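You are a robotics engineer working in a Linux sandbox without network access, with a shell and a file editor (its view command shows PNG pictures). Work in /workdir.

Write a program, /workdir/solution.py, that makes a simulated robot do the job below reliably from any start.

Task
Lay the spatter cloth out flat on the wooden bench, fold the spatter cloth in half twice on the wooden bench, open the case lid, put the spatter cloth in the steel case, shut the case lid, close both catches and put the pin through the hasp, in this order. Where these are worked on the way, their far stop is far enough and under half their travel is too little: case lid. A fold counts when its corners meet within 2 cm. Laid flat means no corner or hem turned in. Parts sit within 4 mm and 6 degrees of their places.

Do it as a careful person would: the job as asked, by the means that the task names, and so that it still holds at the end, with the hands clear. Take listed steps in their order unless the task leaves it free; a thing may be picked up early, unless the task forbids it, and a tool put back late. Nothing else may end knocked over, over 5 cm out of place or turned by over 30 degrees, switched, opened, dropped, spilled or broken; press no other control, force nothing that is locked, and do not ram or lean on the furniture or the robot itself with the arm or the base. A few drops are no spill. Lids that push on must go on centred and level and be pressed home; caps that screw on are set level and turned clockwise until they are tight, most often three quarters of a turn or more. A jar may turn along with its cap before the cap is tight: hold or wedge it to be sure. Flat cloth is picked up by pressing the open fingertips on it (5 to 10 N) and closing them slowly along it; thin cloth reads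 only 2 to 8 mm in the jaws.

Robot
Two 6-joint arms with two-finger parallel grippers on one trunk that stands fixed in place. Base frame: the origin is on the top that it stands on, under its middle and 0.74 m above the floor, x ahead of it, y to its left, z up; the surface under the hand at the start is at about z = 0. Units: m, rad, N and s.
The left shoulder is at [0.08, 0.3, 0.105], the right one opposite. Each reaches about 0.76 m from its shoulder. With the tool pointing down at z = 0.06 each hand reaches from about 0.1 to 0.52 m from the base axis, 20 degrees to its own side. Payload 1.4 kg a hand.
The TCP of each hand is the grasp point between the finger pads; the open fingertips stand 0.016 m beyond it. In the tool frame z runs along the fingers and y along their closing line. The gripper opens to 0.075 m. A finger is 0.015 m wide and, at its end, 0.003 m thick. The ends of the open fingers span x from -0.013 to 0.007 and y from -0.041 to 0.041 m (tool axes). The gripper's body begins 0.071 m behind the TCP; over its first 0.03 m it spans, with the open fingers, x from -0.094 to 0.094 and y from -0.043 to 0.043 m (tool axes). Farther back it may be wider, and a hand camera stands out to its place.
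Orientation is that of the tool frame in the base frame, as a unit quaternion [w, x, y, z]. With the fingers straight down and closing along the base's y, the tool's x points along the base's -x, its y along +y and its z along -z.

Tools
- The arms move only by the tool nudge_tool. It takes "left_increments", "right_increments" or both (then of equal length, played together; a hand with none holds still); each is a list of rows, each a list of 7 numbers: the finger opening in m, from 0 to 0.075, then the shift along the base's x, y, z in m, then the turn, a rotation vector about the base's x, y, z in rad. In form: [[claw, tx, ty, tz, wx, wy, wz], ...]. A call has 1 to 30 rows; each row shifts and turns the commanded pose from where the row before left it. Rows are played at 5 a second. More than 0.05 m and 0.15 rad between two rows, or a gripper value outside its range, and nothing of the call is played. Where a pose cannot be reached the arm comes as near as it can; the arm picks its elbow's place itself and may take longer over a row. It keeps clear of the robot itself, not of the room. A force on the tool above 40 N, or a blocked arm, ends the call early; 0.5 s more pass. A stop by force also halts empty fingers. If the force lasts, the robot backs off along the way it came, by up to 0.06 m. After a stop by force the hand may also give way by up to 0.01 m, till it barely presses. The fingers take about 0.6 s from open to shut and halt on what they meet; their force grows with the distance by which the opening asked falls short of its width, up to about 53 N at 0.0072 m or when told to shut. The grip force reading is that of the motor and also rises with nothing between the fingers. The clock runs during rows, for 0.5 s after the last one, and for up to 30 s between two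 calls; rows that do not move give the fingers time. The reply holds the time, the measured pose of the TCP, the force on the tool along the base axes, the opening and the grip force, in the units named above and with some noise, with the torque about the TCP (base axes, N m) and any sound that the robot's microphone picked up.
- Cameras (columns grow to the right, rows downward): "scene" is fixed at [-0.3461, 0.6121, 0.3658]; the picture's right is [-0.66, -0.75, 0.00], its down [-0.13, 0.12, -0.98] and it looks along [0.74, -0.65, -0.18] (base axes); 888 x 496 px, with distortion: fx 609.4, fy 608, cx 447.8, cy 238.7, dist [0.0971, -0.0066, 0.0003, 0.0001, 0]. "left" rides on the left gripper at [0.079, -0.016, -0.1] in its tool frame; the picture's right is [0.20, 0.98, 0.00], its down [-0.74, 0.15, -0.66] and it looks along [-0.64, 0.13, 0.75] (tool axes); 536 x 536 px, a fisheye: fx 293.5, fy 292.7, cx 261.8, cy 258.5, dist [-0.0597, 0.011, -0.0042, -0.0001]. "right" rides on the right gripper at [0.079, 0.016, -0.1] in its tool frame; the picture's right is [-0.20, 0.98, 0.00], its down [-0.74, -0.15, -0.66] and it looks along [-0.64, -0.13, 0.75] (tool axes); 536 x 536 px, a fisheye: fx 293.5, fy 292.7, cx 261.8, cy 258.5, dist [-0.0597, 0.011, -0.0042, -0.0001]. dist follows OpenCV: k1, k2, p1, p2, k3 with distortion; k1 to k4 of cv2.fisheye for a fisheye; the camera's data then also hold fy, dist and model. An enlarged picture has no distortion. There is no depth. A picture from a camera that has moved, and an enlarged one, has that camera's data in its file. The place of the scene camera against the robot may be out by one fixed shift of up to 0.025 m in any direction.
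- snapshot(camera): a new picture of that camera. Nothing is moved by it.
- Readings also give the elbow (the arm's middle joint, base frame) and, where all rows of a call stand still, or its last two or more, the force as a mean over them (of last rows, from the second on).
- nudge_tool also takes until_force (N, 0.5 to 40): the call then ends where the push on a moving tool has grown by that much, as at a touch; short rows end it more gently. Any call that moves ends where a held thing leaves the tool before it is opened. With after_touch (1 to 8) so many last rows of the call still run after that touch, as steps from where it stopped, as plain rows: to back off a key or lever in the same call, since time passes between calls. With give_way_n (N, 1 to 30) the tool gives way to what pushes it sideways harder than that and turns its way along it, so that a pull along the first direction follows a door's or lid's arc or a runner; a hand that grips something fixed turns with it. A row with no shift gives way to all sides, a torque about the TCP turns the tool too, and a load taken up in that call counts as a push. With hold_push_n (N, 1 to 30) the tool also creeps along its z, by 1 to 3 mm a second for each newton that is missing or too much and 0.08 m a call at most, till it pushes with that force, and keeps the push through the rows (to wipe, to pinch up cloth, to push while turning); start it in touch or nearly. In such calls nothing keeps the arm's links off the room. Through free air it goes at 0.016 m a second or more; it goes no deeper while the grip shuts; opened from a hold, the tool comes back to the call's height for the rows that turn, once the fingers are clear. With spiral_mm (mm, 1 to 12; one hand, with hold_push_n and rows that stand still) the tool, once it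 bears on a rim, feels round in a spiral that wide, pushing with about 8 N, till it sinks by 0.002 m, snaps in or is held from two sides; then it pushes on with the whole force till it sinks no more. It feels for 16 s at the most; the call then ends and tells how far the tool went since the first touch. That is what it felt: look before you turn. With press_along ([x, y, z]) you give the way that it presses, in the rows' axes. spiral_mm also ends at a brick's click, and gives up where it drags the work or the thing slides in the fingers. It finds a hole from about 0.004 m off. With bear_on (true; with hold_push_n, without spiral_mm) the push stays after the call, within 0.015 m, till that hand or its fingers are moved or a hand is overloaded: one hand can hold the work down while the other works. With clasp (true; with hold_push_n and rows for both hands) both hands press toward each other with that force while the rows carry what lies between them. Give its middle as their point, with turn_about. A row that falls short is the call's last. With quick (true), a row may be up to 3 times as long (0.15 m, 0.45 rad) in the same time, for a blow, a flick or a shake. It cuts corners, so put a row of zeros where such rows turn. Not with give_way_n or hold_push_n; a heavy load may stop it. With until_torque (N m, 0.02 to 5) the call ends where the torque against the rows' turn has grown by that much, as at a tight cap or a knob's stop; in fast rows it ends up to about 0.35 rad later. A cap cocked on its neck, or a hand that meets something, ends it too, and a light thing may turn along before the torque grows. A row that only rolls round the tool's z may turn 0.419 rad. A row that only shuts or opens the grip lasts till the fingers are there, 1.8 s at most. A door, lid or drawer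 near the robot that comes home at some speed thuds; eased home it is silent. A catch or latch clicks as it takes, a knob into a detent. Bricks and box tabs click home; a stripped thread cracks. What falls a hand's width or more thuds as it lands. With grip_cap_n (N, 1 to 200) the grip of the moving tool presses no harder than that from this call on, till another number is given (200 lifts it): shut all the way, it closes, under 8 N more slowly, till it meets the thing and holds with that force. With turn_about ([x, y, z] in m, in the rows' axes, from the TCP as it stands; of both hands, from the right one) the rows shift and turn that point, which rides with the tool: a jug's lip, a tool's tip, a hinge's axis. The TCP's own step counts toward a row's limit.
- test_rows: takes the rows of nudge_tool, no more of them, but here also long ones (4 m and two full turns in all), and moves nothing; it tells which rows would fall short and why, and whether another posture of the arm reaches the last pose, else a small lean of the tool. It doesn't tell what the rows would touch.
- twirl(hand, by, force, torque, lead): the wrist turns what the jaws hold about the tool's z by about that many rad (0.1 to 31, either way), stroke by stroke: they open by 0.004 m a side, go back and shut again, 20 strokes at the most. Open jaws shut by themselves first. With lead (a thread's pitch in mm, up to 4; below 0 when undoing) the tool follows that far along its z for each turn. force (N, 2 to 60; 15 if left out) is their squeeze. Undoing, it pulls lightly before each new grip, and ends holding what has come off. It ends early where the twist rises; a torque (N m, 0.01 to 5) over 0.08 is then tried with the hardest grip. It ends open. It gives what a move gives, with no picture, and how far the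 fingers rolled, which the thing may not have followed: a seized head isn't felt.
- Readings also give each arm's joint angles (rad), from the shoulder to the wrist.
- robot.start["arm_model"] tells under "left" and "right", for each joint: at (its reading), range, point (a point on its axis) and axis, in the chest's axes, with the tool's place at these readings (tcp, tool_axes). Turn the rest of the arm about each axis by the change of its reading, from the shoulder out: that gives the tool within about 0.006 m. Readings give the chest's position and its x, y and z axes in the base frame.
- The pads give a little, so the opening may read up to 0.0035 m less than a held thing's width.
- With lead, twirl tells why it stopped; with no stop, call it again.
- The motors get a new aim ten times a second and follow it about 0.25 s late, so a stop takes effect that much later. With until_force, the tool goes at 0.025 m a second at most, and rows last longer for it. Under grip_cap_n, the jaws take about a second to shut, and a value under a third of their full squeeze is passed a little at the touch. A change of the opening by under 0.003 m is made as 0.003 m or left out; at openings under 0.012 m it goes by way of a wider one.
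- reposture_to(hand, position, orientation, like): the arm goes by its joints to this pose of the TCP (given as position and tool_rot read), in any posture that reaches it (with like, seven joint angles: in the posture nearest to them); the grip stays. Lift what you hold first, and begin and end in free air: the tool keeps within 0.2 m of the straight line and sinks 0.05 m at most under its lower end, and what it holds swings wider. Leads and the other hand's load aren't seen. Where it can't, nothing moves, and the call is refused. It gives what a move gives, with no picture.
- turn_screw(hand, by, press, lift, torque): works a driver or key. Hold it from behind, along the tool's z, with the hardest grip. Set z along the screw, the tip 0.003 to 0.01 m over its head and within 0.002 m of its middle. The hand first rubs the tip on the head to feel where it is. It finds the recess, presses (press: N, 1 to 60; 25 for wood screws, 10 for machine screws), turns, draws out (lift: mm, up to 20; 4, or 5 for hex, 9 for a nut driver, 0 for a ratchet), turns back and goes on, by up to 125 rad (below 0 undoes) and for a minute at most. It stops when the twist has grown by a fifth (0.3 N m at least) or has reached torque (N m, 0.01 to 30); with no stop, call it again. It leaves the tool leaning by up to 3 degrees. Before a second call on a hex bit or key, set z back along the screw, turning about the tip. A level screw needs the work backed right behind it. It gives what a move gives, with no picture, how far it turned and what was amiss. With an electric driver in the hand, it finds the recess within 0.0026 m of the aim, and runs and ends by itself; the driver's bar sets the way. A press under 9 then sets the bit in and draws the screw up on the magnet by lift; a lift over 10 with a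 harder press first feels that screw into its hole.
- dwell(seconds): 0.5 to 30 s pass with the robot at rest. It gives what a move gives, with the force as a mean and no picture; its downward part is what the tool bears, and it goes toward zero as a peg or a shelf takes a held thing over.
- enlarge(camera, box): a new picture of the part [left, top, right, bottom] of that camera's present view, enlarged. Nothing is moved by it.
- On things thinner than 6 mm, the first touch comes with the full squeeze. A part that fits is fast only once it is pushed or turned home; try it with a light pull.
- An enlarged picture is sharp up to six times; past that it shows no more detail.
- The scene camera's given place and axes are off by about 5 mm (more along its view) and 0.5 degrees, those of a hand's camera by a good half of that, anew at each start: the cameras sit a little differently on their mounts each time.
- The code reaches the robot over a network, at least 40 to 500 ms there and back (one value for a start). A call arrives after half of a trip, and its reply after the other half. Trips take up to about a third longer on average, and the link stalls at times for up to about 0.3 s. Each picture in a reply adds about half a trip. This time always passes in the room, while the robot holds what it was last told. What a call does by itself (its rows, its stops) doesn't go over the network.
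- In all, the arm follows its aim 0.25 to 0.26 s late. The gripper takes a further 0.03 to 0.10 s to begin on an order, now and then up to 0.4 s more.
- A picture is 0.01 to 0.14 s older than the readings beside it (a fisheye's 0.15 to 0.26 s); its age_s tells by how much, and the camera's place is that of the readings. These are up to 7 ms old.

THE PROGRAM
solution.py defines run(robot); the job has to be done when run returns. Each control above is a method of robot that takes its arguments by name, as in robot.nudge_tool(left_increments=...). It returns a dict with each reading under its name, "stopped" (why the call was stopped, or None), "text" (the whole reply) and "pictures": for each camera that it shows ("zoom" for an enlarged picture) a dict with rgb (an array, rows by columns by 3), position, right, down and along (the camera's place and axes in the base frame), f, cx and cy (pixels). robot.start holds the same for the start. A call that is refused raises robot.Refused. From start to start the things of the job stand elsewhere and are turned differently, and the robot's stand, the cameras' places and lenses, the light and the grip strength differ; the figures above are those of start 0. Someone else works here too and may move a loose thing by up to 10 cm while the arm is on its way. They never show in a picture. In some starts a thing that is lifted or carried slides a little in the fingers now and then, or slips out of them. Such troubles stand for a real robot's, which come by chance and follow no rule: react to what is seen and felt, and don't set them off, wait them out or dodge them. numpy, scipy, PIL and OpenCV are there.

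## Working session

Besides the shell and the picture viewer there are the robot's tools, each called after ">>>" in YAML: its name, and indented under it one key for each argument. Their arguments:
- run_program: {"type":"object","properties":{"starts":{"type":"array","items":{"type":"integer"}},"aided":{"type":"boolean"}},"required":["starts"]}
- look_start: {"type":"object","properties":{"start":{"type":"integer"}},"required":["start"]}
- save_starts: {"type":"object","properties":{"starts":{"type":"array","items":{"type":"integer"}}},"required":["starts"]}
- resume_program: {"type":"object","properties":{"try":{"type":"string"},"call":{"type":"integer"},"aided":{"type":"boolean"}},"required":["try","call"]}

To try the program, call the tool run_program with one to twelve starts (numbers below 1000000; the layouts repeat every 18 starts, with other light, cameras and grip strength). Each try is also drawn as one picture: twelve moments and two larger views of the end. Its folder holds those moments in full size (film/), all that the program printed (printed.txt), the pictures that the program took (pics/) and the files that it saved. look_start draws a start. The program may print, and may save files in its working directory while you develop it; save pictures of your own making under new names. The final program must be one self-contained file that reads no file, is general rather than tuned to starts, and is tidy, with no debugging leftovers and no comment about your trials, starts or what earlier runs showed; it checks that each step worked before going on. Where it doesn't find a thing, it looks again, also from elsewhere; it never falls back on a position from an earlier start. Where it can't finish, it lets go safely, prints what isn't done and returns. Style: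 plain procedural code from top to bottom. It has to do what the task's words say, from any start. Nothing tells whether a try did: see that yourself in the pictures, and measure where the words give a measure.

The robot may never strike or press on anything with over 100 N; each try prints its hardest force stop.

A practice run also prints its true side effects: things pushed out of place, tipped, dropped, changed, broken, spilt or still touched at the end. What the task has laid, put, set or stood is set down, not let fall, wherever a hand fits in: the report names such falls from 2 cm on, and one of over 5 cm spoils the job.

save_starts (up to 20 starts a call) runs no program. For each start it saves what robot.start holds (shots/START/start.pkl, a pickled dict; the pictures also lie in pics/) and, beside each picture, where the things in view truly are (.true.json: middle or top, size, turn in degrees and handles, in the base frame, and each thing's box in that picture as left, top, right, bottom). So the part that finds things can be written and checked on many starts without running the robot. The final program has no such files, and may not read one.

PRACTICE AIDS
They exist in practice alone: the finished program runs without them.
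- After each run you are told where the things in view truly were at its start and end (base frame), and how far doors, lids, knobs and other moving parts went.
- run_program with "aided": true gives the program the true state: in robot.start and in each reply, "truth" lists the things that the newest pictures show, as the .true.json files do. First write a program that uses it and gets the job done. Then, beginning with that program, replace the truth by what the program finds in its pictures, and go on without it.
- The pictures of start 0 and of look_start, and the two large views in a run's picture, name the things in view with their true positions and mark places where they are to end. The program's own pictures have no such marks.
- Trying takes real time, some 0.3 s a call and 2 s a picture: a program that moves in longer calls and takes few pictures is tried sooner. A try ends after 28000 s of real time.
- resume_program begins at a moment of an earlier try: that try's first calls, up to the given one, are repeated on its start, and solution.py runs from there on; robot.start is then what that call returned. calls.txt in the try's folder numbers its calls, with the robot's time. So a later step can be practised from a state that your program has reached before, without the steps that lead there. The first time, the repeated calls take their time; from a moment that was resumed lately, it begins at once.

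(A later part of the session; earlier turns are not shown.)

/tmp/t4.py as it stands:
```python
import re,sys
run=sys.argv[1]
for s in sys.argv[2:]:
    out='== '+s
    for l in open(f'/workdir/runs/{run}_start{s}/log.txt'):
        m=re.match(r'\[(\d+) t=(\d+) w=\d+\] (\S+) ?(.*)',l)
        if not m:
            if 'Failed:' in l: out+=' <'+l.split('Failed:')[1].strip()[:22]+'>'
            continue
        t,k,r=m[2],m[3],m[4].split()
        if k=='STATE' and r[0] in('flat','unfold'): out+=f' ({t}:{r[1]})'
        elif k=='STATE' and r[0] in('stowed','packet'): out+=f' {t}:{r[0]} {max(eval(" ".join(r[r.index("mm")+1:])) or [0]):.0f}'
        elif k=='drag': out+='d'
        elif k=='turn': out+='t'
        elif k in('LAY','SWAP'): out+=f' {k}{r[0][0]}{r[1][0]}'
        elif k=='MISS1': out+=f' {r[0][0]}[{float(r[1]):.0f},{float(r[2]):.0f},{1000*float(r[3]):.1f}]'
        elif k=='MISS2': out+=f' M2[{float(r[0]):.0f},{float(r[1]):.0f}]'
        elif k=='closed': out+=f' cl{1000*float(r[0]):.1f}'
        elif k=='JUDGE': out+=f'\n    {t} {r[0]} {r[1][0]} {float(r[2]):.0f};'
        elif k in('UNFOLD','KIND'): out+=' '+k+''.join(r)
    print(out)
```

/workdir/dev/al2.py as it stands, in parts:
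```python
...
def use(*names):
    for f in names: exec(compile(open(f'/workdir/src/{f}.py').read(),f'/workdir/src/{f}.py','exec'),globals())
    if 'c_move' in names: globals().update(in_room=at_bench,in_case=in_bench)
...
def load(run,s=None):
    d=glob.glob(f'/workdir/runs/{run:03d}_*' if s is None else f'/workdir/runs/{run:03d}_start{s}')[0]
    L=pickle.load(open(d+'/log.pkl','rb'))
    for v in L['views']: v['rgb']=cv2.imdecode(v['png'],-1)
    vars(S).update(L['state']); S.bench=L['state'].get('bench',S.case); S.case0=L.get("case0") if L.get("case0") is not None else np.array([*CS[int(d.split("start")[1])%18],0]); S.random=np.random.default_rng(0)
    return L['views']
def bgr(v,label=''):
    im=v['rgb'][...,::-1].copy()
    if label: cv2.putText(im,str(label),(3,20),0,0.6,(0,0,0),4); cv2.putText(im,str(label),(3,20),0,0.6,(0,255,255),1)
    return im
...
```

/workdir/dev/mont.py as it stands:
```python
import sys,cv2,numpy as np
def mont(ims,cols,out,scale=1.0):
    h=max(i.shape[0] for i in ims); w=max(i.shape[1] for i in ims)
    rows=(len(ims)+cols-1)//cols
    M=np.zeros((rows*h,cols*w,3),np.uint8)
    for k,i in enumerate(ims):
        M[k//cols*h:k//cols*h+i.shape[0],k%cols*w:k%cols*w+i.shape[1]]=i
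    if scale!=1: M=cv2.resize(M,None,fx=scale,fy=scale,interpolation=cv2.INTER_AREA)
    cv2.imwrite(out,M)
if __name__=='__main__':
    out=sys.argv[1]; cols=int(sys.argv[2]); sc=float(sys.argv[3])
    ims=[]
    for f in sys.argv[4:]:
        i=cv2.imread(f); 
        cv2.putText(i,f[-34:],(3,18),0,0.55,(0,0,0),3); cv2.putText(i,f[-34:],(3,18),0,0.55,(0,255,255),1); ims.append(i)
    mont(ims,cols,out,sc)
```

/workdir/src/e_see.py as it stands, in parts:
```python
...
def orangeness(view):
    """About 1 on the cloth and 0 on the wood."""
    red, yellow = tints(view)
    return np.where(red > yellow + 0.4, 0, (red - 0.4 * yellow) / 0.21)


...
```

>>> run_program:
  starts: [198,199,201,202,204,205,206,207,210,211,214,215]
  aided: true

```text
start 198: the program ran to its end; ended at 926 s after 626 calls; force stops 0; side effects: none; picture: runs/047_start198/film.png
truly, at the start (base frame, m): spatter cloth middle [0.361, -0.178, 0.016], its own corners [[0.397, -0.097, 0.001], [0.461, -0.24, 0.001], [0.394, -0.152, 0.048], [0.254, -0.112, 0.001]], 30% lying open; wooden bench top [0.295, 0.2, 0.0], turned 90.0 degrees; case lid middle [0.37, 0.088, 0.054], turned to -0.0 degrees (shut 0.0, open 102.0); steel case top [0.37, 0.095, 0.004], turned 0.0 degrees; locking pin middle [0.114, 0.11, 0.008], turned 70.0 degrees; bracket rib middle [0.435, 0.34, 0.041], turned -90.0 degrees; clamp nut middle [0.345, 0.332, 0.022], turned -90.0 degrees; clamp strap middle [0.375, 0.39, 0.025], turned -90.0 degrees; clamp nut middle [0.27, 0.332, 0.022], turned -90.0 degrees; clamp strap middle [0.375, 0.446, 0.025], turned -90.0 degrees; box leaflet middle [0.589, -0.31, 0.133], turned -90.0 degrees; heel pin middle [0.26, 0.39, 0.025], turned -90.0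 degrees; stop pin middle [0.2, 0.334, 0.035], turned -90.0 degrees; heel pin middle [0.26, 0.446, 0.025], turned -90.0 degrees; tee weld sample middle [0.295, -0.465, 0.022], turned -90.0 degrees; steel case middle [0.356, 0.083, 0.025], turned 0.0 degrees
truly, at the end (base frame, m): wooden bench top [0.295, 0.2, 0.0], turned 90.0 degrees; case lid middle [0.37, 0.088, 0.054], turned to -0.0 degrees (shut 0.0, open 102.0); steel case top [0.37, 0.095, 0.004], turned 0.0 degrees; locking pin middle [0.371, -0.031, 0.05], turned -107.0 degrees; stop pin middle [0.2, 0.334, 0.035], turned -90.0 degrees; clamp nut middle [0.27, 0.332, 0.022], turned -90.0 degrees; heel pin middle [0.26, 0.39, 0.025], turned -90.0 degrees; stop pin middle [0.2, 0.39, 0.035], turned -90.0 degrees; clamp nut middle [0.345, 0.332, 0.022], turned -90.0 degrees; heel pin middle [0.26, 0.446, 0.025], turned -90.0 degrees; stop pin middle [0.2, 0.446, 0.035], turned -90.0 degrees; clamp strap middle [0.375, 0.39, 0.025], turned -90.0 degrees; butt weld sample middle [0.21, -0.439, 0.018], turned -90.0 degrees; bracket rib middle [0.435, 0.34, 0.041], turned -90.0 degrees; clamp strap middle [0.375, 0.446, 0.025], turned -90.0 degrees; tee weld sample middle [0.295, -0.465, 0.022], turned -90.0 degrees
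truly, parts that move: case lid turns from 0 (shut) to 102 (open) degrees: -0 at the start, -0 to 102 on the way, -0 at the end; near case catch turns from 0 (shut) to 50 (open) degrees: 50 at the start, 0 to 50 on the way, 0 at the end; far case catch turns from 0 (shut) to 50 (open) degrees: 50 at the start, -0 to 50 on the way, 0 at the end
Done.

start 199: the program ran to its end; ended at 991 s after 525 calls; force stops 0; side effects: none; picture: runs/047_start199/film.png
truly, at the start (base frame, m): spatter cloth middle [0.239, -0.253, 0.018], its own corners [[0.292, -0.187, 0.001], [0.304, -0.342, 0.001], [0.251, -0.241, 0.054], [0.171, -0.159, 0.001]], 29% lying open; wooden bench top [0.245, 0.2, 0.0], turned 90.0 degrees; case lid middle [0.32, 0.088, 0.054], turned to -0.0 degrees (shut 0.0, open 102.0); steel case top [0.32, 0.095, 0.004], turned 0.0 degrees; locking pin middle [0.138, 0.087, 0.008], turned -28.0 degrees; bracket rib middle [0.385, 0.34, 0.041], turned -90.0 degrees; box leaflet middle [0.539, -0.31, 0.133], turned -90.0 degrees; clamp nut middle [0.295, 0.332, 0.022], turned -90.0 degrees; clamp strap middle [0.325, 0.39, 0.025], turned -90.0 degrees; clamp strap middle [0.325, 0.446, 0.025], turned -90.0 degrees; clamp nut middle [0.22, 0.332, 0.022], turned -90.0 degrees; heel pin middle [0.21, 0.39, 0.025], turned -90.0 degrees; steel case middle [0.306, 0.083, 0.025], turned 0.0 degrees; tee weld sample middle [0.245, -0.465, 0.022], turned -90.0 degrees; heel pin middle [0.21, 0.446, 0.025], turned -90.0 degrees; far case catch middle [0.39, -0.053, 0.03], turned to 50.0 degrees (shut 0.0, open 50.0)
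truly, at the end (base frame, m): case lid middle [0.32, 0.088, 0.054], turned to -0.0 degrees (shut 0.0, open 102.0); locking pin middle [0.319, -0.03, 0.05], turned 84.0 degrees; clamp nut middle [0.295, 0.332, 0.022], turned -90.0 degrees; clamp nut middle [0.22, 0.332, 0.022], turned -90.0 degrees; heel pin middle [0.21, 0.39, 0.025], turned -90.0 degrees; stop pin middle [0.15, 0.334, 0.035], turned -90.0 degrees; clamp strap middle [0.325, 0.39, 0.025], turned -90.0 degrees; bracket rib middle [0.385, 0.34, 0.041], turned -90.0 degrees; stop pin middle [0.15, 0.39, 0.035], turned -90.0 degrees; clamp strap middle [0.325, 0.446, 0.025], turned -90.0 degrees; stop pin middle [0.15, 0.446, 0.035], turned -90.0 degrees; tee weld sample middle [0.245, -0.465, 0.022], turned -90.0 degrees; butt weld sample middle [0.16, -0.439, 0.018], turned -90.0 degrees; lap weld sample middle [0.16, -0.502, 0.018], turned -90.0 degrees; steel case middle [0.306, 0.084, 0.025], turned 0.0 degrees; box leaflet middle [0.539, -0.31, 0.133], turned -90.0 degrees
truly, parts that move: case lid turns from 0 (shut) to 102 (open) degrees: -0 at the start, -0 to 102 on the way, -0 at the end; far case catch turns from 0 (shut) to 50 (open) degrees: 50 at the start, -0 to 50 on the way, 0 at the end; near case catch turns from 0 (shut) to 50 (open) degrees: 50 at the start, 0 to 50 on the way, 0 at the end
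Done.

start 201: the program ran to its end; ended at 717 s after 430 calls; force stops 0; side effects: none; picture: runs/047_start201/film.png
truly, at the start (base frame, m): spatter cloth middle [0.31, -0.273, 0.018], its own corners [[0.346, -0.193, 0.001], [0.409, -0.331, 0.001], [0.328, -0.26, 0.047], [0.194, -0.226, 0.001]], 29% lying open; wooden bench top [0.295, 0.15, 0.0], turned 90.0 degrees; case lid middle [0.37, 0.038, 0.054], turned to -0.0 degrees (shut 0.0, open 102.0); steel case top [0.37, 0.045, 0.004], turned 0.0 degrees; locking pin middle [0.133, 0.003, 0.008], turned -171.0 degrees; bracket rib middle [0.435, 0.29, 0.041], turned -90.0 degrees; clamp strap middle [0.375, 0.34, 0.025], turned -90.0 degrees; clamp nut middle [0.345, 0.282, 0.022], turned -90.0 degrees; clamp strap middle [0.375, 0.396, 0.025], turned -90.0 degrees; clamp nut middle [0.27, 0.282, 0.022], turned -90.0 degrees; heel pin middle [0.26, 0.34, 0.025], turned -90.0 degrees; heel pin middle [0.26, 0.396, 0.025], turned -90.0 degrees; box leaflet middle [0.589, -0.36, 0.133], turned -90.0 degrees; stop pin middle [0.2, 0.284, 0.035], turned -90.0 degrees; stop pin middle [0.2, 0.34, 0.035], turned -90.0 degrees; far case catch middle [0.44, -0.103, 0.03], turned to 50.0 degrees (shut 0.0, open 50.0)
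truly, at the end (base frame, m): spatter cloth middle [0.374, 0.031, 0.009], its own corners [[0.45, 0.102, 0.007], [0.443, 0.105, 0.01], [0.451, 0.091, 0.005], [0.445, 0.098, 0.005]], 27% lying open; case lid middle [0.37, 0.038, 0.054], turned to -0.0 degrees (shut 0.0, open 102.0); steel case top [0.37, 0.045, 0.004], turned 0.0 degrees; locking pin middle [0.369, -0.081, 0.05], turned 109.0 degrees; heel pin middle [0.26, 0.34, 0.025], turned -90.0 degrees; stop pin middle [0.2, 0.34, 0.035], turned -90.0 degrees; stop pin middle [0.2, 0.284, 0.035], turned -90.0 degrees; clamp nut middle [0.27, 0.282, 0.022], turned -90.0 degrees; heel pin middle [0.26, 0.396, 0.025], turned -90.0 degrees; stop pin middle [0.2, 0.396, 0.035], turned -90.0 degrees; clamp nut middle [0.345, 0.282, 0.022], turned -90.0 degrees; clamp strap middle [0.375, 0.34, 0.025], turned -90.0 degrees; clamp strap middle [0.375, 0.396, 0.025], turned -90.0 degrees; bracket rib middle [0.435, 0.29, 0.041], turned -90.0 degrees; butt weld sample middle [0.21, -0.489, 0.018], turned -90.0 degrees; tee weld sample middle [0.295, -0.515, 0.022], turned -90.0 degrees
truly, parts that move: case lid turns from 0 (shut) to 102 (open) degrees: -0 at the start, -0 to 102 on the way, -0 at the end; far case catch turns from 0 (shut) to 50 (open) degrees: 50 at the start, 0.1 to 50 on the way, 0.1 at the end; near case catch turns from 0 (shut) to 50 (open) degrees: 50 at the start, 0 to 50 on the way, 0 at the end
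Done.

start 202: the program ran to its end; ended at 828 s after 503 calls; force stops 0; side effects: none; picture: runs/047_start202/film.png
truly, at the start (base frame, m): spatter cloth middle [0.399, -0.202, 0.018], its own corners [[0.433, -0.127, 0.005], [0.494, -0.268, 0.001], [0.456, -0.222, 0.032], [0.278, -0.161, 0.001]], 29% lying open; wooden bench top [0.345, 0.2, 0.0], turned 90.0 degrees; case lid middle [0.42, 0.088, 0.054], turned to -0.0 degrees (shut 0.0, open 102.0); steel case top [0.42, 0.095, 0.004], turned 0.0 degrees; locking pin middle [0.189, 0.137, 0.008], turned 63.0 degrees; clamp nut middle [0.395, 0.332, 0.022], turned -90.0 degrees; bracket rib middle [0.485, 0.34, 0.041], turned -90.0 degrees; clamp nut middle [0.32, 0.332, 0.022], turned -90.0 degrees; clamp strap middle [0.425, 0.39, 0.025], turned -90.0 degrees; heel pin middle [0.31, 0.39, 0.025], turned -90.0 degrees; stop pin middle [0.25, 0.334, 0.035], turned -90.0 degrees; clamp strap middle [0.425, 0.446, 0.025], turned -90.0 degrees; stop pin middle [0.25, 0.39, 0.035], turned -90.0 degrees; heel pin middle [0.31, 0.446, 0.025], turned -90.0 degrees; tee weld sample middle [0.345, -0.465, 0.022], turned -90.0 degrees; butt weld sample middle [0.26, -0.439, 0.018], turned -90.0 degrees
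truly, at the end (base frame, m): spatter cloth middle [0.429, 0.082, 0.01], its own corners [[0.5, 0.154, 0.009], [0.497, 0.15, 0.014], [0.509, 0.146, 0.005], [0.502, 0.149, 0.006]], 27% lying open; wooden bench top [0.345, 0.2, 0.0], turned 90.0 degrees; case lid middle [0.42, 0.239, 0.168], turned to 102.0 degrees (shut 0.0, open 102.0); steel case top [0.42, 0.095, 0.004], turned 0.0 degrees; locking pin middle [0.189, 0.137, 0.008], turned 63.0 degrees; stop pin middle [0.25, 0.39, 0.035], turned -90.0 degrees; stop pin middle [0.25, 0.334, 0.035], turned -90.0 degrees; stop pin middle [0.25, 0.446, 0.035], turned -90.0 degrees; heel pin middle [0.31, 0.39, 0.025], turned -90.0 degrees; steel case middle [0.406, 0.084, 0.025], turned 0.0 degrees; heel pin middle [0.31, 0.446, 0.025], turned -90.0 degrees; near case catch middle [0.35, -0.053, 0.03], turned to 50.0 degrees (shut 0.0, open 50.0); far case catch middle [0.49, -0.053, 0.03], turned to 50.0 degrees (shut 0.0, open 50.0); clamp nut middle [0.395, 0.332, 0.022], turned -90.0 degrees; clamp strap middle [0.425, 0.39, 0.025], turned -90.0 degrees; clamp strap middle [0.425, 0.446, 0.025], turned -90.0 degrees
truly, parts that move: case lid turns from 0 (shut) to 102 (open) degrees: -0 at the start, -0 to 102 on the way, 102 at the end; near case catch turns from 0 (shut) to 50 (open) degrees: 50 at the start, 50 to 50 on the way, 50 at the end; far case catch turns from 0 (shut) to 50 (open) degrees: 50 at the start, 50 to 50 on the way, 50 at the end
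Stopped: the cloth is not in the case. Not done: put the cloth in the case, shut the lid, close the catches, put the pin through the hasp.

start 204: the program ran to its end; ended at 714 s after 454 calls; force stops 0; side effects: none; picture: runs/047_start204/film.png
truly, at the start (base frame, m): spatter cloth middle [0.368, -0.192, 0.018], its own corners [[0.412, -0.129, 0.001], [0.441, -0.28, 0.001], [0.406, -0.24, 0.039], [0.276, -0.101, 0.001]], 29% lying open; wooden bench top [0.345, 0.2, 0.0], turned 90.0 degrees; case lid middle [0.42, 0.088, 0.054], turned to -0.0 degrees (shut 0.0, open 102.0); steel case top [0.42, 0.095, 0.004], turned 0.0 degrees; locking pin middle [0.229, 0.214, 0.008], turned 146.0 degrees; clamp nut middle [0.395, 0.332, 0.022], turned -90.0 degrees; bracket rib middle [0.485, 0.34, 0.041], turned -90.0 degrees; clamp nut middle [0.32, 0.332, 0.022], turned -90.0 degrees; clamp strap middle [0.425, 0.39, 0.025], turned -90.0 degrees; heel pin middle [0.31, 0.39, 0.025], turned -90.0 degrees; stop pin middle [0.25, 0.334, 0.035], turned -90.0 degrees; clamp strap middle [0.425, 0.446, 0.025], turned -90.0 degrees; stop pin middle [0.25, 0.39, 0.035], turned -90.0 degrees; heel pin middle [0.31, 0.446, 0.025], turned -90.0 degrees; tee weld sample middle [0.345, -0.465, 0.022], turned -90.0 degrees; stop pin middle [0.25, 0.446, 0.035], turned -90.0 degrees
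truly, at the end (base frame, m): spatter cloth middle [0.427, 0.076, 0.011], its own corners [[0.494, 0.148, 0.015], [0.494, 0.149, 0.021], [0.475, 0.132, 0.02], [0.472, 0.139, 0.006]], 25% lying open; wooden bench top [0.345, 0.2, 0.0], turned 90.0 degrees; case lid middle [0.42, 0.088, 0.054], turned to -0.0 degrees (shut 0.0, open 102.0); locking pin middle [0.421, -0.03, 0.05], turned 145.0 degrees; stop pin middle [0.25, 0.334, 0.035], turned -90.0 degrees; clamp nut middle [0.32, 0.332, 0.022], turned -90.0 degrees; heel pin middle [0.31, 0.39, 0.025], turned -90.0 degrees; butt weld sample middle [0.26, -0.439, 0.018], turned -90.0 degrees; clamp nut middle [0.395, 0.332, 0.022], turned -90.0 degrees; tee weld sample middle [0.345, -0.465, 0.022], turned -90.0 degrees; clamp strap middle [0.425, 0.39, 0.025], turned -90.0 degrees; lap weld sample middle [0.26, -0.502, 0.018], turned -90.0 degrees; clamp strap middle [0.425, 0.446, 0.025], turned -90.0 degrees; bracket rib middle [0.485, 0.34, 0.041], turned -90.0 degrees; corner weld sample middle [0.345, -0.545, 0.022], turned -90.0 degrees; pipe weld sample middle [0.26, -0.568, 0.022], turned -90.0 degrees
truly, parts that move: case lid turns from 0 (shut) to 102 (open) degrees: -0 at the start, -0 to 102 on the way, -0 at the end; near case catch turns from 0 (shut) to 50 (open) degrees: 50 at the start, 0 to 50 on the way, 0 at the end; far case catch turns from 0 (shut) to 50 (open) degrees: 50 at the start, -0 to 50 on the way, 0 at the end
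Done.

start 205: the program ran to its end; ended at 850 s after 530 calls; force stops 0; side effects: none; picture: runs/047_start205/film.png
truly, at the start (base frame, m): spatter cloth middle [0.381, -0.283, 0.021], its own corners [[0.446, -0.232, 0.002], [0.417, -0.383, 0.001], [0.398, -0.347, 0.066], [0.313, -0.163, 0.004]], 28% lying open; wooden bench top [0.345, 0.15, 0.0], turned 90.0 degrees; case lid middle [0.42, 0.038, 0.054], turned to -0.0 degrees (shut 0.0, open 102.0); steel case top [0.42, 0.045, 0.004], turned 0.0 degrees; locking pin middle [0.248, 0.154, 0.008], turned 152.0 degrees; clamp nut middle [0.395, 0.282, 0.022], turned -90.0 degrees; clamp strap middle [0.425, 0.34, 0.025], turned -90.0 degrees; bracket rib middle [0.485, 0.29, 0.041], turned -90.0 degrees; clamp nut middle [0.32, 0.282, 0.022], turned -90.0 degrees; heel pin middle [0.31, 0.34, 0.025], turned -90.0 degrees; clamp strap middle [0.425, 0.396, 0.025], turned -90.0 degrees; heel pin middle [0.31, 0.396, 0.025], turned -90.0 degrees; stop pin middle [0.25, 0.284, 0.035], turned -90.0 degrees; stop pin middle [0.25, 0.34, 0.035], turned -90.0 degrees; stop pin middle [0.25, 0.396, 0.035], turned -90.0 degrees; near case catch middle [0.35, -0.103, 0.03], turned to 50.0 degrees (shut 0.0, open 50.0)
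truly, at the end (base frame, m): wooden bench top [0.345, 0.15, 0.0], turned 90.0 degrees; case lid middle [0.418, 0.037, 0.054], turned to -0.0 degrees (shut 0.0, open 102.0); locking pin middle [0.416, -0.083, 0.05], turned 127.0 degrees; stop pin middle [0.25, 0.34, 0.035], turned -90.0 degrees; stop pin middle [0.25, 0.284, 0.035], turned -90.0 degrees; stop pin middle [0.25, 0.396, 0.035], turned -90.0 degrees; clamp nut middle [0.32, 0.282, 0.022], turned -90.0 degrees; clamp nut middle [0.395, 0.282, 0.022], turned -90.0 degrees; clamp strap middle [0.425, 0.34, 0.025], turned -90.0 degrees; butt weld sample middle [0.26, -0.489, 0.018], turned -90.0 degrees; clamp strap middle [0.425, 0.396, 0.025], turned -90.0 degrees; bracket rib middle [0.485, 0.29, 0.041], turned -90.0 degrees; tee weld sample middle [0.345, -0.515, 0.022], turned -90.0 degrees; near case catch middle [0.347, -0.081, 0.047], turned to 0.0 degrees (shut 0.0, open 50.0); lap weld sample middle [0.26, -0.552, 0.018], turned -90.0 degrees; corner weld sample middle [0.345, -0.595, 0.022], turned -90.0 degrees
truly, parts that move: case lid turns from 0 (shut) to 102 (open) degrees: -0 at the start, -0 to 102 on the way, -0 at the end; near case catch turns from 0 (shut) to 50 (open) degrees: 50 at the start, 0 to 50 on the way, 0 at the end; far case catch turns from 0 (shut) to 50 (open) degrees: 50 at the start, -0 to 50 on the way, 0 at the end
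Done.

start 206: the program ran to its end; ended at 1137 s after 661 calls; force stops 1, the hardest at 40 N; side effects: none; picture: runs/047_start206/film.png
truly, at the start (base frame, m): spatter cloth middle [0.272, -0.174, 0.015], its own corners [[0.309, -0.096, 0.001], [0.373, -0.231, 0.002], [0.261, -0.129, 0.036], [0.171, -0.112, 0.001]], 30% lying open; wooden bench top [0.245, 0.25, 0.0], turned 90.0 degrees; case lid middle [0.32, 0.138, 0.054], turned to -0.0 degrees (shut 0.0, open 102.0); steel case top [0.32, 0.145, 0.004], turned 0.0 degrees; locking pin middle [0.156, 0.009, 0.008], turned -34.0 degrees; bracket rib middle [0.385, 0.39, 0.041], turned -90.0 degrees; box leaflet middle [0.539, -0.26, 0.133], turned -90.0 degrees; clamp nut middle [0.295, 0.382, 0.022], turned -90.0 degrees; clamp strap middle [0.325, 0.44, 0.025], turned -90.0 degrees; steel case middle [0.306, 0.133, 0.025], turned 0.0 degrees; clamp nut middle [0.22, 0.382, 0.022], turned -90.0 degrees; tee weld sample middle [0.245, -0.415, 0.022], turned -90.0 degrees; clamp strap middle [0.325, 0.496, 0.025], turned -90.0 degrees; heel pin middle [0.21, 0.44, 0.025], turned -90.0 degrees; corner weld sample middle [0.245, -0.495, 0.022], turned -90.0 degrees; stop pin middle [0.15, 0.384, 0.035], turned -90.0 degrees
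truly, at the end (base frame, m): wooden bench top [0.245, 0.25, 0.0], turned 90.0 degrees; case lid middle [0.32, 0.138, 0.054], turned to -0.0 degrees (shut 0.0, open 102.0); locking pin middle [0.321, 0.02, 0.05], turned 127.0 degrees; near case catch middle [0.25, 0.019, 0.047], turned to 0.0 degrees (shut 0.0, open 50.0); far case catch middle [0.39, 0.019, 0.047], turned to 0.0 degrees (shut 0.0, open 50.0); steel case middle [0.306, 0.134, 0.025], turned 0.0 degrees; clamp nut middle [0.22, 0.382, 0.022], turned -90.0 degrees; stop pin middle [0.15, 0.384, 0.035], turned -90.0 degrees; box leaflet middle [0.539, -0.26, 0.133], turned -90.0 degrees; clamp nut middle [0.295, 0.382, 0.022], turned -90.0 degrees; bracket rib middle [0.385, 0.39, 0.041], turned -90.0 degrees; heel pin middle [0.21, 0.44, 0.025], turned -90.0 degrees; stop pin middle [0.15, 0.44, 0.035], turned -90.0 degrees; clamp strap middle [0.325, 0.44, 0.025], turned -90.0 degrees; heel pin middle [0.21, 0.496, 0.025], turned -90.0 degrees; butt weld sample middle [0.16, -0.389, 0.018], turned -90.0 degrees
truly, parts that move: case lid turns from 0 (shut) to 102 (open) degrees: -0 at the start, -0 to 102 on the way, -0 at the end; near case catch turns from 0 (shut) to 50 (open) degrees: 50 at the start, 0 to 50 on the way, 0 at the end; far case catch turns from 0 (shut) to 50 (open) degrees: 50 at the start, -0 to 50 on the way, 0 at the end
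Stopped: time. Not done: put the pin through the hasp.

start 207: the program ran to its end; ended at 1140 s after 628 calls; force stops 0; side effects: none; picture: runs/047_start207/film.png
truly, at the start (base frame, m): spatter cloth middle [0.333, -0.223, 0.017], its own corners [[0.349, -0.159, 0.001], [0.426, -0.289, 0.001], [0.328, -0.169, 0.022], [0.223, -0.171, 0.001]], 27% lying open; wooden bench top [0.295, 0.2, 0.0], turned 90.0 degrees; case lid middle [0.37, 0.088, 0.054], turned to -0.0 degrees (shut 0.0, open 102.0); steel case top [0.37, 0.095, 0.004], turned 0.0 degrees; locking pin middle [0.316, -0.084, 0.008], turned -116.0 degrees; bracket rib middle [0.435, 0.34, 0.041], turned -90.0 degrees; clamp nut middle [0.345, 0.332, 0.022], turned -90.0 degrees; clamp strap middle [0.375, 0.39, 0.025], turned -90.0 degrees; clamp nut middle [0.27, 0.332, 0.022], turned -90.0 degrees; clamp strap middle [0.375, 0.446, 0.025], turned -90.0 degrees; heel pin middle [0.26, 0.39, 0.025], turned -90.0 degrees; box leaflet middle [0.589, -0.31, 0.133], turned -90.0 degrees; heel pin middle [0.26, 0.446, 0.025], turned -90.0 degrees; tee weld sample middle [0.295, -0.465, 0.022], turned -90.0 degrees; steel case middle [0.356, 0.083, 0.025], turned 0.0 degrees; butt weld sample middle [0.21, -0.439, 0.018], turned -90.0 degrees
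truly, at the end (base frame, m): spatter cloth middle [0.25, -0.263, 0.005], its own corners [[0.147, -0.101, 0.015], [0.148, -0.331, 0.003], [0.405, -0.395, 0.001], [0.293, -0.312, 0.016]], 63% lying open; case lid middle [0.37, 0.088, 0.054], turned to -0.0 degrees (shut 0.0, open 102.0); locking pin middle [0.182, 0.07, 0.008], turned 0.0 degrees; butt weld sample middle [0.21, -0.439, 0.018], turned -90.0 degrees; lap weld sample middle [0.21, -0.502, 0.018], turned -90.0 degrees; tee weld sample middle [0.295, -0.465, 0.022], turned -90.0 degrees; near case catch middle [0.3, -0.051, 0.032], turned to 46.0 degrees (shut 0.0, open 50.0); pipe weld sample middle [0.21, -0.568, 0.022], turned -90.0 degrees; corner weld sample middle [0.295, -0.545, 0.022], turned -90.0 degrees; far case catch middle [0.44, -0.053, 0.03], turned to 50.0 degrees (shut 0.0, open 50.0); steel case middle [0.356, 0.083, 0.025], turned 0.0 degrees; box leaflet middle [0.589, -0.31, 0.133], turned -90.0 degrees
truly, parts that move: case lid turns from 0 (shut) to 102 (open) degrees: -0 at the start, -0 to -0 on the way, -0 at the end; near case catch turns from 0 (shut) to 50 (open) degrees: 50 at the start, 46 to 50 on the way, 46 at the end; far case catch turns from 0 (shut) to 50 (open) degrees: 50 at the start, 50 to 50 on the way, 50 at the end
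Stopped: time. Not done: lay the cloth flat and fold it twice, open the lid, put the cloth in the case, shut the lid, close the catches, put the pin through the hasp.

start 210: the program ran to its end; ended at 1135 s after 641 calls; force stops 0; side effects: none; picture: runs/047_start210/film.png
truly, at the start (base frame, m): spatter cloth middle [0.366, -0.316, 0.015], its own corners [[0.4, -0.227, 0.001], [0.465, -0.373, 0.002], [0.353, -0.283, 0.035], [0.268, -0.251, 0.001]], 31% lying open; wooden bench top [0.345, 0.15, 0.0], turned 90.0 degrees; case lid middle [0.42, 0.038, 0.054], turned to -0.0 degrees (shut 0.0, open 102.0); steel case top [0.42, 0.045, 0.004], turned 0.0 degrees; locking pin middle [0.244, 0.079, 0.008], turned 52.0 degrees; clamp nut middle [0.395, 0.282, 0.022], turned -90.0 degrees; clamp strap middle [0.425, 0.34, 0.025], turned -90.0 degrees; bracket rib middle [0.485, 0.29, 0.041], turned -90.0 degrees; clamp nut middle [0.32, 0.282, 0.022], turned -90.0 degrees; heel pin middle [0.31, 0.34, 0.025], turned -90.0 degrees; clamp strap middle [0.425, 0.396, 0.025], turned -90.0 degrees; heel pin middle [0.31, 0.396, 0.025], turned -90.0 degrees; stop pin middle [0.25, 0.284, 0.035], turned -90.0 degrees; stop pin middle [0.25, 0.34, 0.035], turned -90.0 degrees; stop pin middle [0.25, 0.396, 0.035], turned -90.0 degrees; near case catch middle [0.35, -0.103, 0.03], turned to 50.0 degrees (shut 0.0, open 50.0)
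truly, at the end (base frame, m): wooden bench top [0.345, 0.15, 0.0], turned 90.0 degrees; case lid middle [0.42, 0.038, 0.054], turned to -0.0 degrees (shut 0.0, open 102.0); locking pin middle [0.244, 0.079, 0.008], turned 52.0 degrees; far case catch middle [0.49, -0.103, 0.03], turned to 50.0 degrees (shut 0.0, open 50.0); stop pin middle [0.25, 0.34, 0.035], turned -90.0 degrees; stop pin middle [0.25, 0.284, 0.035], turned -90.0 degrees; stop pin middle [0.25, 0.396, 0.035], turned -90.0 degrees; heel pin middle [0.31, 0.34, 0.025], turned -90.0 degrees; clamp nut middle [0.32, 0.282, 0.022], turned -90.0 degrees; near case catch middle [0.35, -0.081, 0.047], turned to 0.1 degrees (shut 0.0, open 50.0); clamp nut middle [0.395, 0.282, 0.022], turned -90.0 degrees; clamp strap middle [0.425, 0.34, 0.025], turned -90.0 degrees; box leaflet middle [0.639, -0.36, 0.133], turned -90.0 degrees; clamp strap middle [0.425, 0.396, 0.025], turned -90.0 degrees; steel case middle [0.406, 0.034, 0.025], turned 0.0 degrees; bracket rib middle [0.485, 0.29, 0.041], turned -90.0 degrees
truly, parts that move: case lid turns from 0 (shut) to 102 (open) degrees: -0 at the start, -0 to 102 on the way, -0 at the end; near case catch turns from 0 (shut) to 50 (open) degrees: 50 at the start, 0.1 to 50 on the way, 0.1 at the end; far case catch turns from 0 (shut) to 50 (open) degrees: 50 at the start, 50 to 50 on the way, 50 at the end
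Stopped: time. Not done: close the catches, put the pin through the hasp.

start 211: the program ran to its end; ended at 822 s after 482 calls; force stops 0; side effects: none; picture: runs/047_start211/film.png
truly, at the start (base frame, m): spatter cloth middle [0.361, -0.21, 0.019], its own corners [[0.395, -0.155, 0.001], [0.424, -0.295, 0.001], [0.381, -0.17, 0.022], [0.274, -0.135, 0.001]], 24% lying open; wooden bench top [0.295, 0.25, 0.0], turned 90.0 degrees; case lid middle [0.37, 0.138, 0.054], turned to -0.0 degrees (shut 0.0, open 102.0); steel case top [0.37, 0.145, 0.004], turned 0.0 degrees; locking pin middle [0.31, -0.034, 0.008], turned -85.0 degrees; bracket rib middle [0.435, 0.39, 0.041], turned -90.0 degrees; clamp nut middle [0.345, 0.382, 0.022], turned -90.0 degrees; clamp strap middle [0.375, 0.44, 0.025], turned -90.0 degrees; clamp nut middle [0.27, 0.382, 0.022], turned -90.0 degrees; tee weld sample middle [0.295, -0.415, 0.022], turned -90.0 degrees; steel case middle [0.356, 0.133, 0.025], turned 0.0 degrees; box leaflet middle [0.589, -0.26, 0.133], turned -90.0 degrees; heel pin middle [0.26, 0.44, 0.025], turned -90.0 degrees; clamp strap middle [0.375, 0.496, 0.025], turned -90.0 degrees; butt weld sample middle [0.21, -0.389, 0.018], turned -90.0 degrees; stop pin middle [0.2, 0.384, 0.035], turned -90.0 degrees
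truly, at the end (base frame, m): spatter cloth middle [0.372, 0.138, 0.011], its own corners [[0.44, 0.213, 0.006], [0.442, 0.212, 0.01], [0.448, 0.199, 0.005], [0.436, 0.208, 0.005]], 27% lying open; wooden bench top [0.295, 0.25, 0.0], turned 90.0 degrees; case lid middle [0.37, 0.138, 0.054], turned to -0.0 degrees (shut 0.0, open 102.0); locking pin middle [0.37, 0.019, 0.05], turned 162.0 degrees; stop pin middle [0.2, 0.384, 0.035], turned -90.0 degrees; clamp nut middle [0.27, 0.382, 0.022], turned -90.0 degrees; butt weld sample middle [0.21, -0.389, 0.018], turned -90.0 degrees; clamp nut middle [0.345, 0.382, 0.022], turned -90.0 degrees; tee weld sample middle [0.295, -0.415, 0.022], turned -90.0 degrees; heel pin middle [0.26, 0.44, 0.025], turned -90.0 degrees; stop pin middle [0.2, 0.44, 0.035], turned -90.0 degrees; lap weld sample middle [0.21, -0.452, 0.018], turned -90.0 degrees; clamp strap middle [0.375, 0.44, 0.025], turned -90.0 degrees; stop pin middle [0.2, 0.496, 0.035], turned -90.0 degrees; bracket rib middle [0.435, 0.39, 0.041], turned -90.0 degrees; corner weld sample middle [0.295, -0.495, 0.022], turned -90.0 degrees
truly, parts that move: case lid turns from 0 (shut) to 102 (open) degrees: -0 at the start, -0 to 102 on the way, -0 at the end; near case catch turns from 0 (shut) to 50 (open) degrees: 50 at the start, 0 to 50 on the way, 0 at the end; far case catch turns from 0 (shut) to 50 (open) degrees: 50 at the start, -0 to 50 on the way, 0 at the end
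Done.

start 214: the program ran to its end; ended at 390 s after 229 calls; force stops 1, the hardest at 40 N; side effects: none; picture: runs/047_start214/film.png
truly, at the start (base frame, m): spatter cloth middle [0.264, -0.169, 0.017], its own corners [[0.328, -0.117, 0.001], [0.316, -0.266, 0.001], [0.319, -0.186, 0.047], [0.198, -0.063, 0.001]], 28% lying open; wooden bench top [0.245, 0.25, 0.0], turned 90.0 degrees; case lid middle [0.32, 0.138, 0.054], turned to -0.0 degrees (shut 0.0, open 102.0); steel case top [0.32, 0.145, 0.004], turned 0.0 degrees; locking pin middle [0.174, 0.155, 0.008], turned -119.0 degrees; bracket rib middle [0.385, 0.39, 0.041], turned -90.0 degrees; box leaflet middle [0.539, -0.26, 0.133], turned -90.0 degrees; clamp nut middle [0.295, 0.382, 0.022], turned -90.0 degrees; clamp strap middle [0.325, 0.44, 0.025], turned -90.0 degrees; steel case middle [0.306, 0.133, 0.025], turned 0.0 degrees; clamp nut middle [0.22, 0.382, 0.022], turned -90.0 degrees; tee weld sample middle [0.245, -0.415, 0.022], turned -90.0 degrees; clamp strap middle [0.325, 0.496, 0.025], turned -90.0 degrees; heel pin middle [0.21, 0.44, 0.025], turned -90.0 degrees; corner weld sample middle [0.245, -0.495, 0.022], turned -90.0 degrees; stop pin middle [0.15, 0.384, 0.035], turned -90.0 degrees
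truly, at the end (base frame, m): spatter cloth middle [0.271, -0.184, 0.002], its own corners [[0.126, -0.037, 0.015], [0.421, -0.033, 0.001], [0.423, -0.338, 0.001], [0.123, -0.329, 0.001]], 99% lying open; wooden bench top [0.245, 0.25, 0.0], turned 90.0 degrees; case lid middle [0.32, 0.138, 0.054], turned to -0.0 degrees (shut 0.0, open 102.0); locking pin middle [0.174, 0.155, 0.008], turned -119.0 degrees; clamp nut middle [0.22, 0.382, 0.022], turned -90.0 degrees; stop pin middle [0.15, 0.384, 0.035], turned -90.0 degrees; bracket rib middle [0.385, 0.39, 0.041], turned -90.0 degrees; steel case middle [0.306, 0.133, 0.025], turned 0.0 degrees; corner weld sample middle [0.245, -0.495, 0.022], turned -90.0 degrees; pipe weld sample middle [0.16, -0.518, 0.022], turned -90.0 degrees; tee weld sample middle [0.245, -0.415, 0.022], turned -90.0 degrees; near case catch middle [0.25, -0.003, 0.03], turned to 50.0 degrees (shut 0.0, open 50.0); lap weld sample middle [0.16, -0.452, 0.018], turned -90.0 degrees; butt weld sample middle [0.16, -0.389, 0.018], turned -90.0 degrees; far case catch middle [0.39, -0.003, 0.03], turned to 50.0 degrees (shut 0.0, open 50.0)
truly, parts that move: case lid turns from 0 (shut) to 102 (open) degrees: -0 at the start, -0 to -0 on the way, -0 at the end; near case catch turns from 0 (shut) to 50 (open) degrees: 50 at the start, 50 to 50 on the way, 50 at the end; far case catch turns from 0 (shut) to 50 (open) degrees: 50 at the start, 50 to 50 on the way, 50 at the end
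Stopped: the right arm met something on its way. Not done: lay the cloth flat and fold it twice, open the lid, put the cloth in the case, shut the lid, close the catches, put the pin through the hasp.

start 215: the program ran to its end; ended at 1053 s after 598 calls; force stops 0; side effects: none; picture: runs/047_start215/film.png
truly, at the start (base frame, m): spatter cloth middle [0.3, -0.147, 0.019], its own corners [[0.337, -0.094, 0.001], [0.374, -0.229, 0.001], [0.361, -0.15, 0.062], [0.203, -0.057, 0.001]], 27% lying open; wooden bench top [0.245, 0.3, 0.0], turned 90.0 degrees; case lid middle [0.32, 0.188, 0.054], turned to -0.0 degrees (shut 0.0, open 102.0); steel case top [0.32, 0.195, 0.004], turned 0.0 degrees; locking pin middle [0.078, 0.104, 0.008], turned -110.0 degrees; bracket rib middle [0.385, 0.44, 0.041], turned -90.0 degrees; box leaflet middle [0.539, -0.21, 0.133], turned -90.0 degrees; steel case middle [0.306, 0.183, 0.025], turned 0.0 degrees; clamp nut middle [0.295, 0.432, 0.022], turned -90.0 degrees; tee weld sample middle [0.245, -0.365, 0.022], turned -90.0 degrees; clamp strap middle [0.325, 0.49, 0.025], turned -90.0 degrees; corner weld sample middle [0.245, -0.445, 0.022], turned -90.0 degrees; clamp nut middle [0.22, 0.432, 0.022], turned -90.0 degrees; far case catch middle [0.39, 0.047, 0.03], turned to 50.0 degrees (shut 0.0, open 50.0); butt weld sample middle [0.16, -0.339, 0.018], turned -90.0 degrees; clamp strap middle [0.325, 0.546, 0.025], turned -90.0 degrees
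truly, at the end (base frame, m): spatter cloth middle [0.321, 0.192, 0.015], its own corners [[0.381, 0.269, 0.007], [0.384, 0.265, 0.01], [0.384, 0.255, 0.005], [0.38, 0.266, 0.005]], 25% lying open; wooden bench top [0.245, 0.3, 0.0], turned 90.0 degrees; case lid middle [0.32, 0.189, 0.054], turned to -0.0 degrees (shut 0.0, open 102.0); locking pin middle [0.321, 0.069, 0.05], turned 129.0 degrees; tee weld sample middle [0.245, -0.365, 0.022], turned -90.0 degrees; clamp nut middle [0.295, 0.432, 0.022], turned -90.0 degrees; clamp nut middle [0.22, 0.432, 0.022], turned -90.0 degrees; butt weld sample middle [0.16, -0.339, 0.018], turned -90.0 degrees; corner weld sample middle [0.245, -0.445, 0.022], turned -90.0 degrees; steel case middle [0.306, 0.184, 0.025], turned 0.0 degrees; lap weld sample middle [0.16, -0.402, 0.018], turned -90.0 degrees; stop pin middle [0.15, 0.434, 0.035], turned -90.0 degrees; bracket rib middle [0.385, 0.44, 0.041], turned -90.0 degrees; heel pin middle [0.21, 0.49, 0.025], turned -90.0 degrees; clamp strap middle [0.325, 0.49, 0.025], turned -90.0 degrees; pipe weld sample middle [0.16, -0.468, 0.022], turned -90.0 degrees
truly, parts that move: case lid turns from 0 (shut) to 102 (open) degrees: -0 at the start, -0 to 102 on the way, -0 at the end; far case catch turns from 0 (shut) to 50 (open) degrees: 50 at the start, -0 to 50 on the way, 0 at the end; near case catch turns from 0 (shut) to 50 (open) degrees: 50 at the start, -0 to 50 on the way, 0 at the end
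Done.
```

```bash
cd /workdir; python3 /tmp/t4.py 047 198 199 201 202 204 205 206 207 210 211 214 215 | cut -c1-420; for s in 202; do grep -E "in case|FAILED|Failed" runs/047_start$s/log.txt | cut -c1-200; done; grep -h "in case" runs/047_*/log.txt | cut -c1-100; grep -B6 -A3 "force" runs/047_start214/log.txt | cut -c1-330 | tail -14;  grep -B3 -A2 "hardest" runs/047_start206/log.txt | cut -c1-330 | head -8
```

```text
== 198 (104:0.3)td LAYTT (271:0.99) l[3,261,2.3] r[-7,260,2.6] l[1,158,2.3] r[2,192,2.6] <the ridge was off the > (333:0.56) LAYTT (403:1) l[2,262,2.5] r[-6,261,2.5] l[3,192,2.5] r[-0,198,2.5]
    476 strip T 33; cl4.6 M2[0,160]
    543 packet T 33; 600:packet 33 cl4.2 655:stowed 33 <the right arm met some>
== 199 (130:0.29)tddd LAYTT (414:0.98) l[-1,265,2.6] r[25,294,0.0] <the ridge was not pinc> (495:0.99) l[1,262,2.2] r[-10,254,2.3] l[-6,202,2.2] r[6,190,2.3]
    582 strip T 6; cl4.3 M2[-1,162]
    672 packet T 14; 735:packet 14 cl3.2 790:stowed 14
== 201 (103:0.29)td LAYTF (279:0.99) l[-3,267,2.2] r[-5,248,2.2] l[1,182,2.2] r[3,192,2.2]
    357 strip T 10; cl4.5 M2[3,170]
    438 packet T 12; 493:packet 12 cl3.0 545:stowed 17
== 202 (96:0.29)tddddd LAYTT (476:0.98) l[-4,265,2.4] r[-12,253,2.3] l[-0,213,2.4] r[-1,198,2.3]
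    550 strip T 12; cl4.7 M2[2,162]
    626 packet T 12; 681:packet 12 cl3.4 730:stowed 17 740:packet 17 cl0.0 <not all layers were he> 776:packet 16 <the cloth has been mov> 794:packet 16 <the cloth has been mov> 814:packet 16 <the cloth has been mov>
== 204 (92:0.29)td LAYTT (268:0.99) l[-2,263,2.3] r[-8,259,2.7] l[1,194,2.3] r[3,195,2.7]
    336 strip T 26; cl4.2 M2[2,160]
    404 packet T 30; 470:packet 30 cl3.8 521:stowed 28
== 205 (96:0.28)ttd LAYTT (299:0.98)d SWAPFF (384:0.98) l[-0,257,2.4] r[-10,254,2.6] l[3,188,2.4] r[2,194,2.6]
    465 strip T 7; cl3.6 M2[5,166]
    532 packet T 14; 591:packet 14 cl3.2 652:stowed 36
== 206 (98:0.3)tddd LAYTF (421:0.92)t (456:0.62)ddd LAYTT (687:0.99) l[-4,271,2.2] r[-5,264,2.2] l[-1,210,2.2] r[5,199,2.2]
    767 strip T 5; cl4.2 M2[-1,167]
    846 packet T 15; 901:packet 15 cl3.9 962:stowed 18
== 207 (146:0.27)tddd LAYTT (574:0.78)ddd SWAPTF (839:0.43)dddd LAYTT (1108:0.63)d
== 210 (103:0.31)td LAYTT (290:0.98) l[-5,253,2.0] r[-4,248,2.2] <the ridge was not pinc> (361:0.96) LAYTT (441:1) l[-33,230,2.3] r[-10,246,2.5] <the ridge was not pinc> (515:0.93)d LAYTT (664:0.99) l[-36,229,2.4] r[-8,246,2.3] <the ridge was not pinc> (728:0.91) LAYTT (797:1) l[-2,259,2.6] r[-4,250,2.5] l[3,187,2.6] r[1,190,2.5]
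    882 strip T 8; cl4.0 M2[0,175]
    955 packet T 11; 1014:packet 11 cl2.9 1070:stowed 26
== 211 (144:0.24)ttdd <the right arm was kept> (304:0.47) LAYTT (384:0.98) l[6,269,2.3] r[1,261,2.3] l[0,210,2.3] r[2,196,2.3]
    457 strip T 9; cl5.2 M2[-2,159]
    530 packet T 19; 583:packet 19 cl3.4 643:stowed 16
== 214 (96:0.28)tddd LAYTT
== 215 (96:0.27)ttd LAYTT (294:0.98) l[1,267,1.8] r[-8,266,2.4] <the ridge was not pinc> (365:0.93)d LAYTT (488:1) l[0,265,2.2] r[3,263,2.2] l[-2,205,2.2] r[6,196,2.2]
    556 strip T 6; cl3.2 M2[19,192]
    620 strip F 8;d
    671 strip T 4; cl3.8 M2[0,171]
    752 packet T 12; 810:packet 12 cl5.0 874:stowed 15
[433 t=730 w=1429] in case 4.402e-05 2.036e-05
[458 t=762 w=1513] FAILED Traceback (most recent call last):
    raise Failed("not all layers were held")
<run_path>.Failed: not all layers were held
[473 t=783 w=1544] FAILED tion.py", line 1746, in stow
    raise Failed("the cloth has been moved")
<run_path>.Failed: the cloth has been moved
[484 t=801 w=1566] FAILED tion.py", line 1746, in stow
    raise Failed("the cloth has been moved")
<run_path>.Failed: the cloth has been moved
[497 t=822 w=1594] FAILED tion.py", line 1746, in stow
    raise Failed("the cloth has been moved")
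<run_path>.Failed: the cloth has been moved
[391 t=655 w=1365] in case 0.01647 1.882e-05
[412 t=790 w=1641] in case 0.01426 0
[314 t=545 w=1140] in case 0.01376 0
[433 t=730 w=1429] in case 4.402e-05 2.036e-05
[312 t=521 w=1177] in case 0.01422 0
[383 t=652 w=1324] in case 0.01379 1.217e-05
[546 t=962 w=2101] in case 0.0144 1.531e-05
[608 t=1070 w=2364] in case 0.01368 0
[357 t=643 w=1354] in case 0.01328 1.914e-05
[483 t=874 w=1990] in case 0.01383 1.287e-05
[224 t=379 w=702]     lay_flat/lay_sheet/let_go/fingers r 4 tip [-0.1675,-0.4632,0.0283] F [0.8,-0.3,1.2] M [0.03,0.09,0.02] w 0.0597 0 
[224 t=379 w=702] carry left room 0.1847 clear 0.03168 jump 0.04986 z [0.04,-0.01,-1.0] y [1.0,0.08,0.04]
[224 t=379 w=702] carry right room 0.1154 clear 0.01525 jump 0.18 z [0.22,0.02,-0.97] y [0.96,0.17,0.22]
[225 t=380 w=703]     lay_sheet/let_go/carry l 5 tip [-0.1718,-0.1907,0.0412] F [0.9,-2.4,0.1] M [0.02,0.0,-0.02] w 0.0601 0.1 
[225 t=380 w=703]     lay_sheet/let_go/carry r 5 tip [-0.1669,-0.4643,0.0302] F [0.3,0.5,-0.7] M [-0.01,-0.02,0.0] w 0.0597 0.1 
[226 t=384 w=706]     survey/park/travel l 16 tip [-0.0517,0.1773,0.1913] F [2.0,-0.7,1.3] M [0.01,0.04,-0.02] w 0.0749 0.1 
[227 t=388 w=709]     survey/look_over/travel r 22 tip [-0.0483,-0.6852,0.3487] F [0.4,-0.4,1.9] M [0.01,0.01,0.01] w 0.0745 0.1 stopped in row 12 (right hand): the force on the tool passed its limit at 40 N (the readings are from after the stop); the commanded pose is now the measured one stops so far: 1, the hardest at 40 N st
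[228 t=389 w=710]     put_down/fingers l 2 tip [-0.0526,0.1772,0.1914] F [1.2,-0.2,0.1] M [-0.01,-0.01,0.0] w 0.0749 0  stops so far: 1, the hardest at 40 N
[229 t=390 w=711]     put_down/fingers r 2 tip [-0.0483,-0.6852,0.3487] F [-0.5,-1.3,1.1] M [0.04,0.01,0.03] w 0.0745 0.1  stops so far: 1, the hardest at 40 N
[229 t=390 w=711] END
[576 t=1020 w=2175] best_path right 0.05237 [0.0012,0.6442,-0.7648] [-0.0015,-0.7648,-0.6442]
[577 t=1023 w=2180]     close_catches/push_catch/travel r 12 tip [0.0687,-0.2113,0.0678] F [-2.5,0.3,-0.3] M [0.08,-0.01,-0.04] w 0 44.8 
[578 t=1025 w=2181]     close_catches/push_catch/go r 3 tip [0.0713,-0.2143,0.0219] F [1.0,0.0,1.2] M [0.01,0.08,0.02] w 0 44.5 
[579 t=1026 w=2183]     close_catches/push_catch/go r 3 tip [0.066,-0.1838,0.0034] F [-0.5,0.3,0.3] M [-0.01,0.02,0.05] w 0 0.1 stopped in row 3 (right hand): the force on the tool passed its limit at 40 N (the readings are from after the stop); the commanded pose is now the measured one stops so far: 1, the hardest at 40 N stop
[580 t=1027 w=2183]     close_catches/push_catch/settle r 1 tip [0.0675,-0.1766,0.0052] F [-2.4,-3.3,2.1] M [0.08,0.03,0.05] w 0 0.3  stops so far: 1, the hardest at 40 N
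[581 t=1028 w=2185]     close_catches/push_catch/settle r 1 tip [0.0669,-0.1768,0.0049] F [-2.7,-2.9,1.5] M [0.11,-0.08,0.03] w 0 0.2  stops so far: 1, the hardest at 40 N
[582 t=1029 w=2186]     close_catches/push_catch/settle r 1 tip [0.0669,-0.177,0.0045] F [-3.1,-4.7,1.9] M [0.12,-0.05,0.04] w 0 0.8  stops so far: 1, the hardest at 40 N
[583 t=1030 w=2188]     close_catches/push_catch/settle r 1 tip [0.0666,-0.177,0.0042] F [-2.8,-3.9,2.6] M [0.12,-0.04,0.03] w 0 0.6  stops so far: 1, the hardest at 40 N
```

```bash
cd /workdir; cat > /tmp/v3.py <<'EOF'
exec(open('/workdir/dev/al2.py').read()); use('b_calib','c_move','d_hold','e_see')
V=load(47,202); k=[i for i,v in enumerate(V) if 'lies_in_case' in v['where']]
ims=[]
for i in k[:2]:
    ims+=[cv2.resize(bgr(V[i],str(i)),(400,400)), cv2.resize(cv2.cvtColor((np.clip(orangeness(V[i]),0,1)*255).astype(np.uint8),8),(400,400))]
f=lambda x:cv2.resize(x,(800,int(x.shape[0]*800/x.shape[1])))
import glob
bot=np.hstack([f(cv2.imread(sorted(glob.glob('/workdir/runs/047_start214/film/*'))[j])) for j in (-1,-2)])
cv2.imwrite('/workdir/dev/a.png',np.vstack([np.hstack(ims),bot]))
EOF
python3 /tmp/v3.py; grep -E "stopped in" runs/047_start198/log.txt | grep -v "held thing" | cut -c1-400; tail -5 runs/047_start214/calls.txt | cut -c1-300; grep -E "stopped in" runs/047_start214/log.txt | grep -v "held thing" | cut -c200-700;  sed -n '/let_go\/fingers r/,$p' runs/047_start214/log.txt | tail -12 | head -6 | cut -c1-600 | grep -i -E "row|short"
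```

```text
225 380.2 s nudge_tool
226 384.4 s nudge_tool
227 387.8 s nudge_tool
228 388.9 s nudge_tool
229 389.9 s nudge_tool
 at 40 N (the readings are from after the stop); the commanded pose is now the measured one stops so far: 1, the hardest at 40 N stopped in row 12 (right hand): the force on the tool passed its limit at 40 N (the readings are from after the stop); the commanded pose is now the measured one
```

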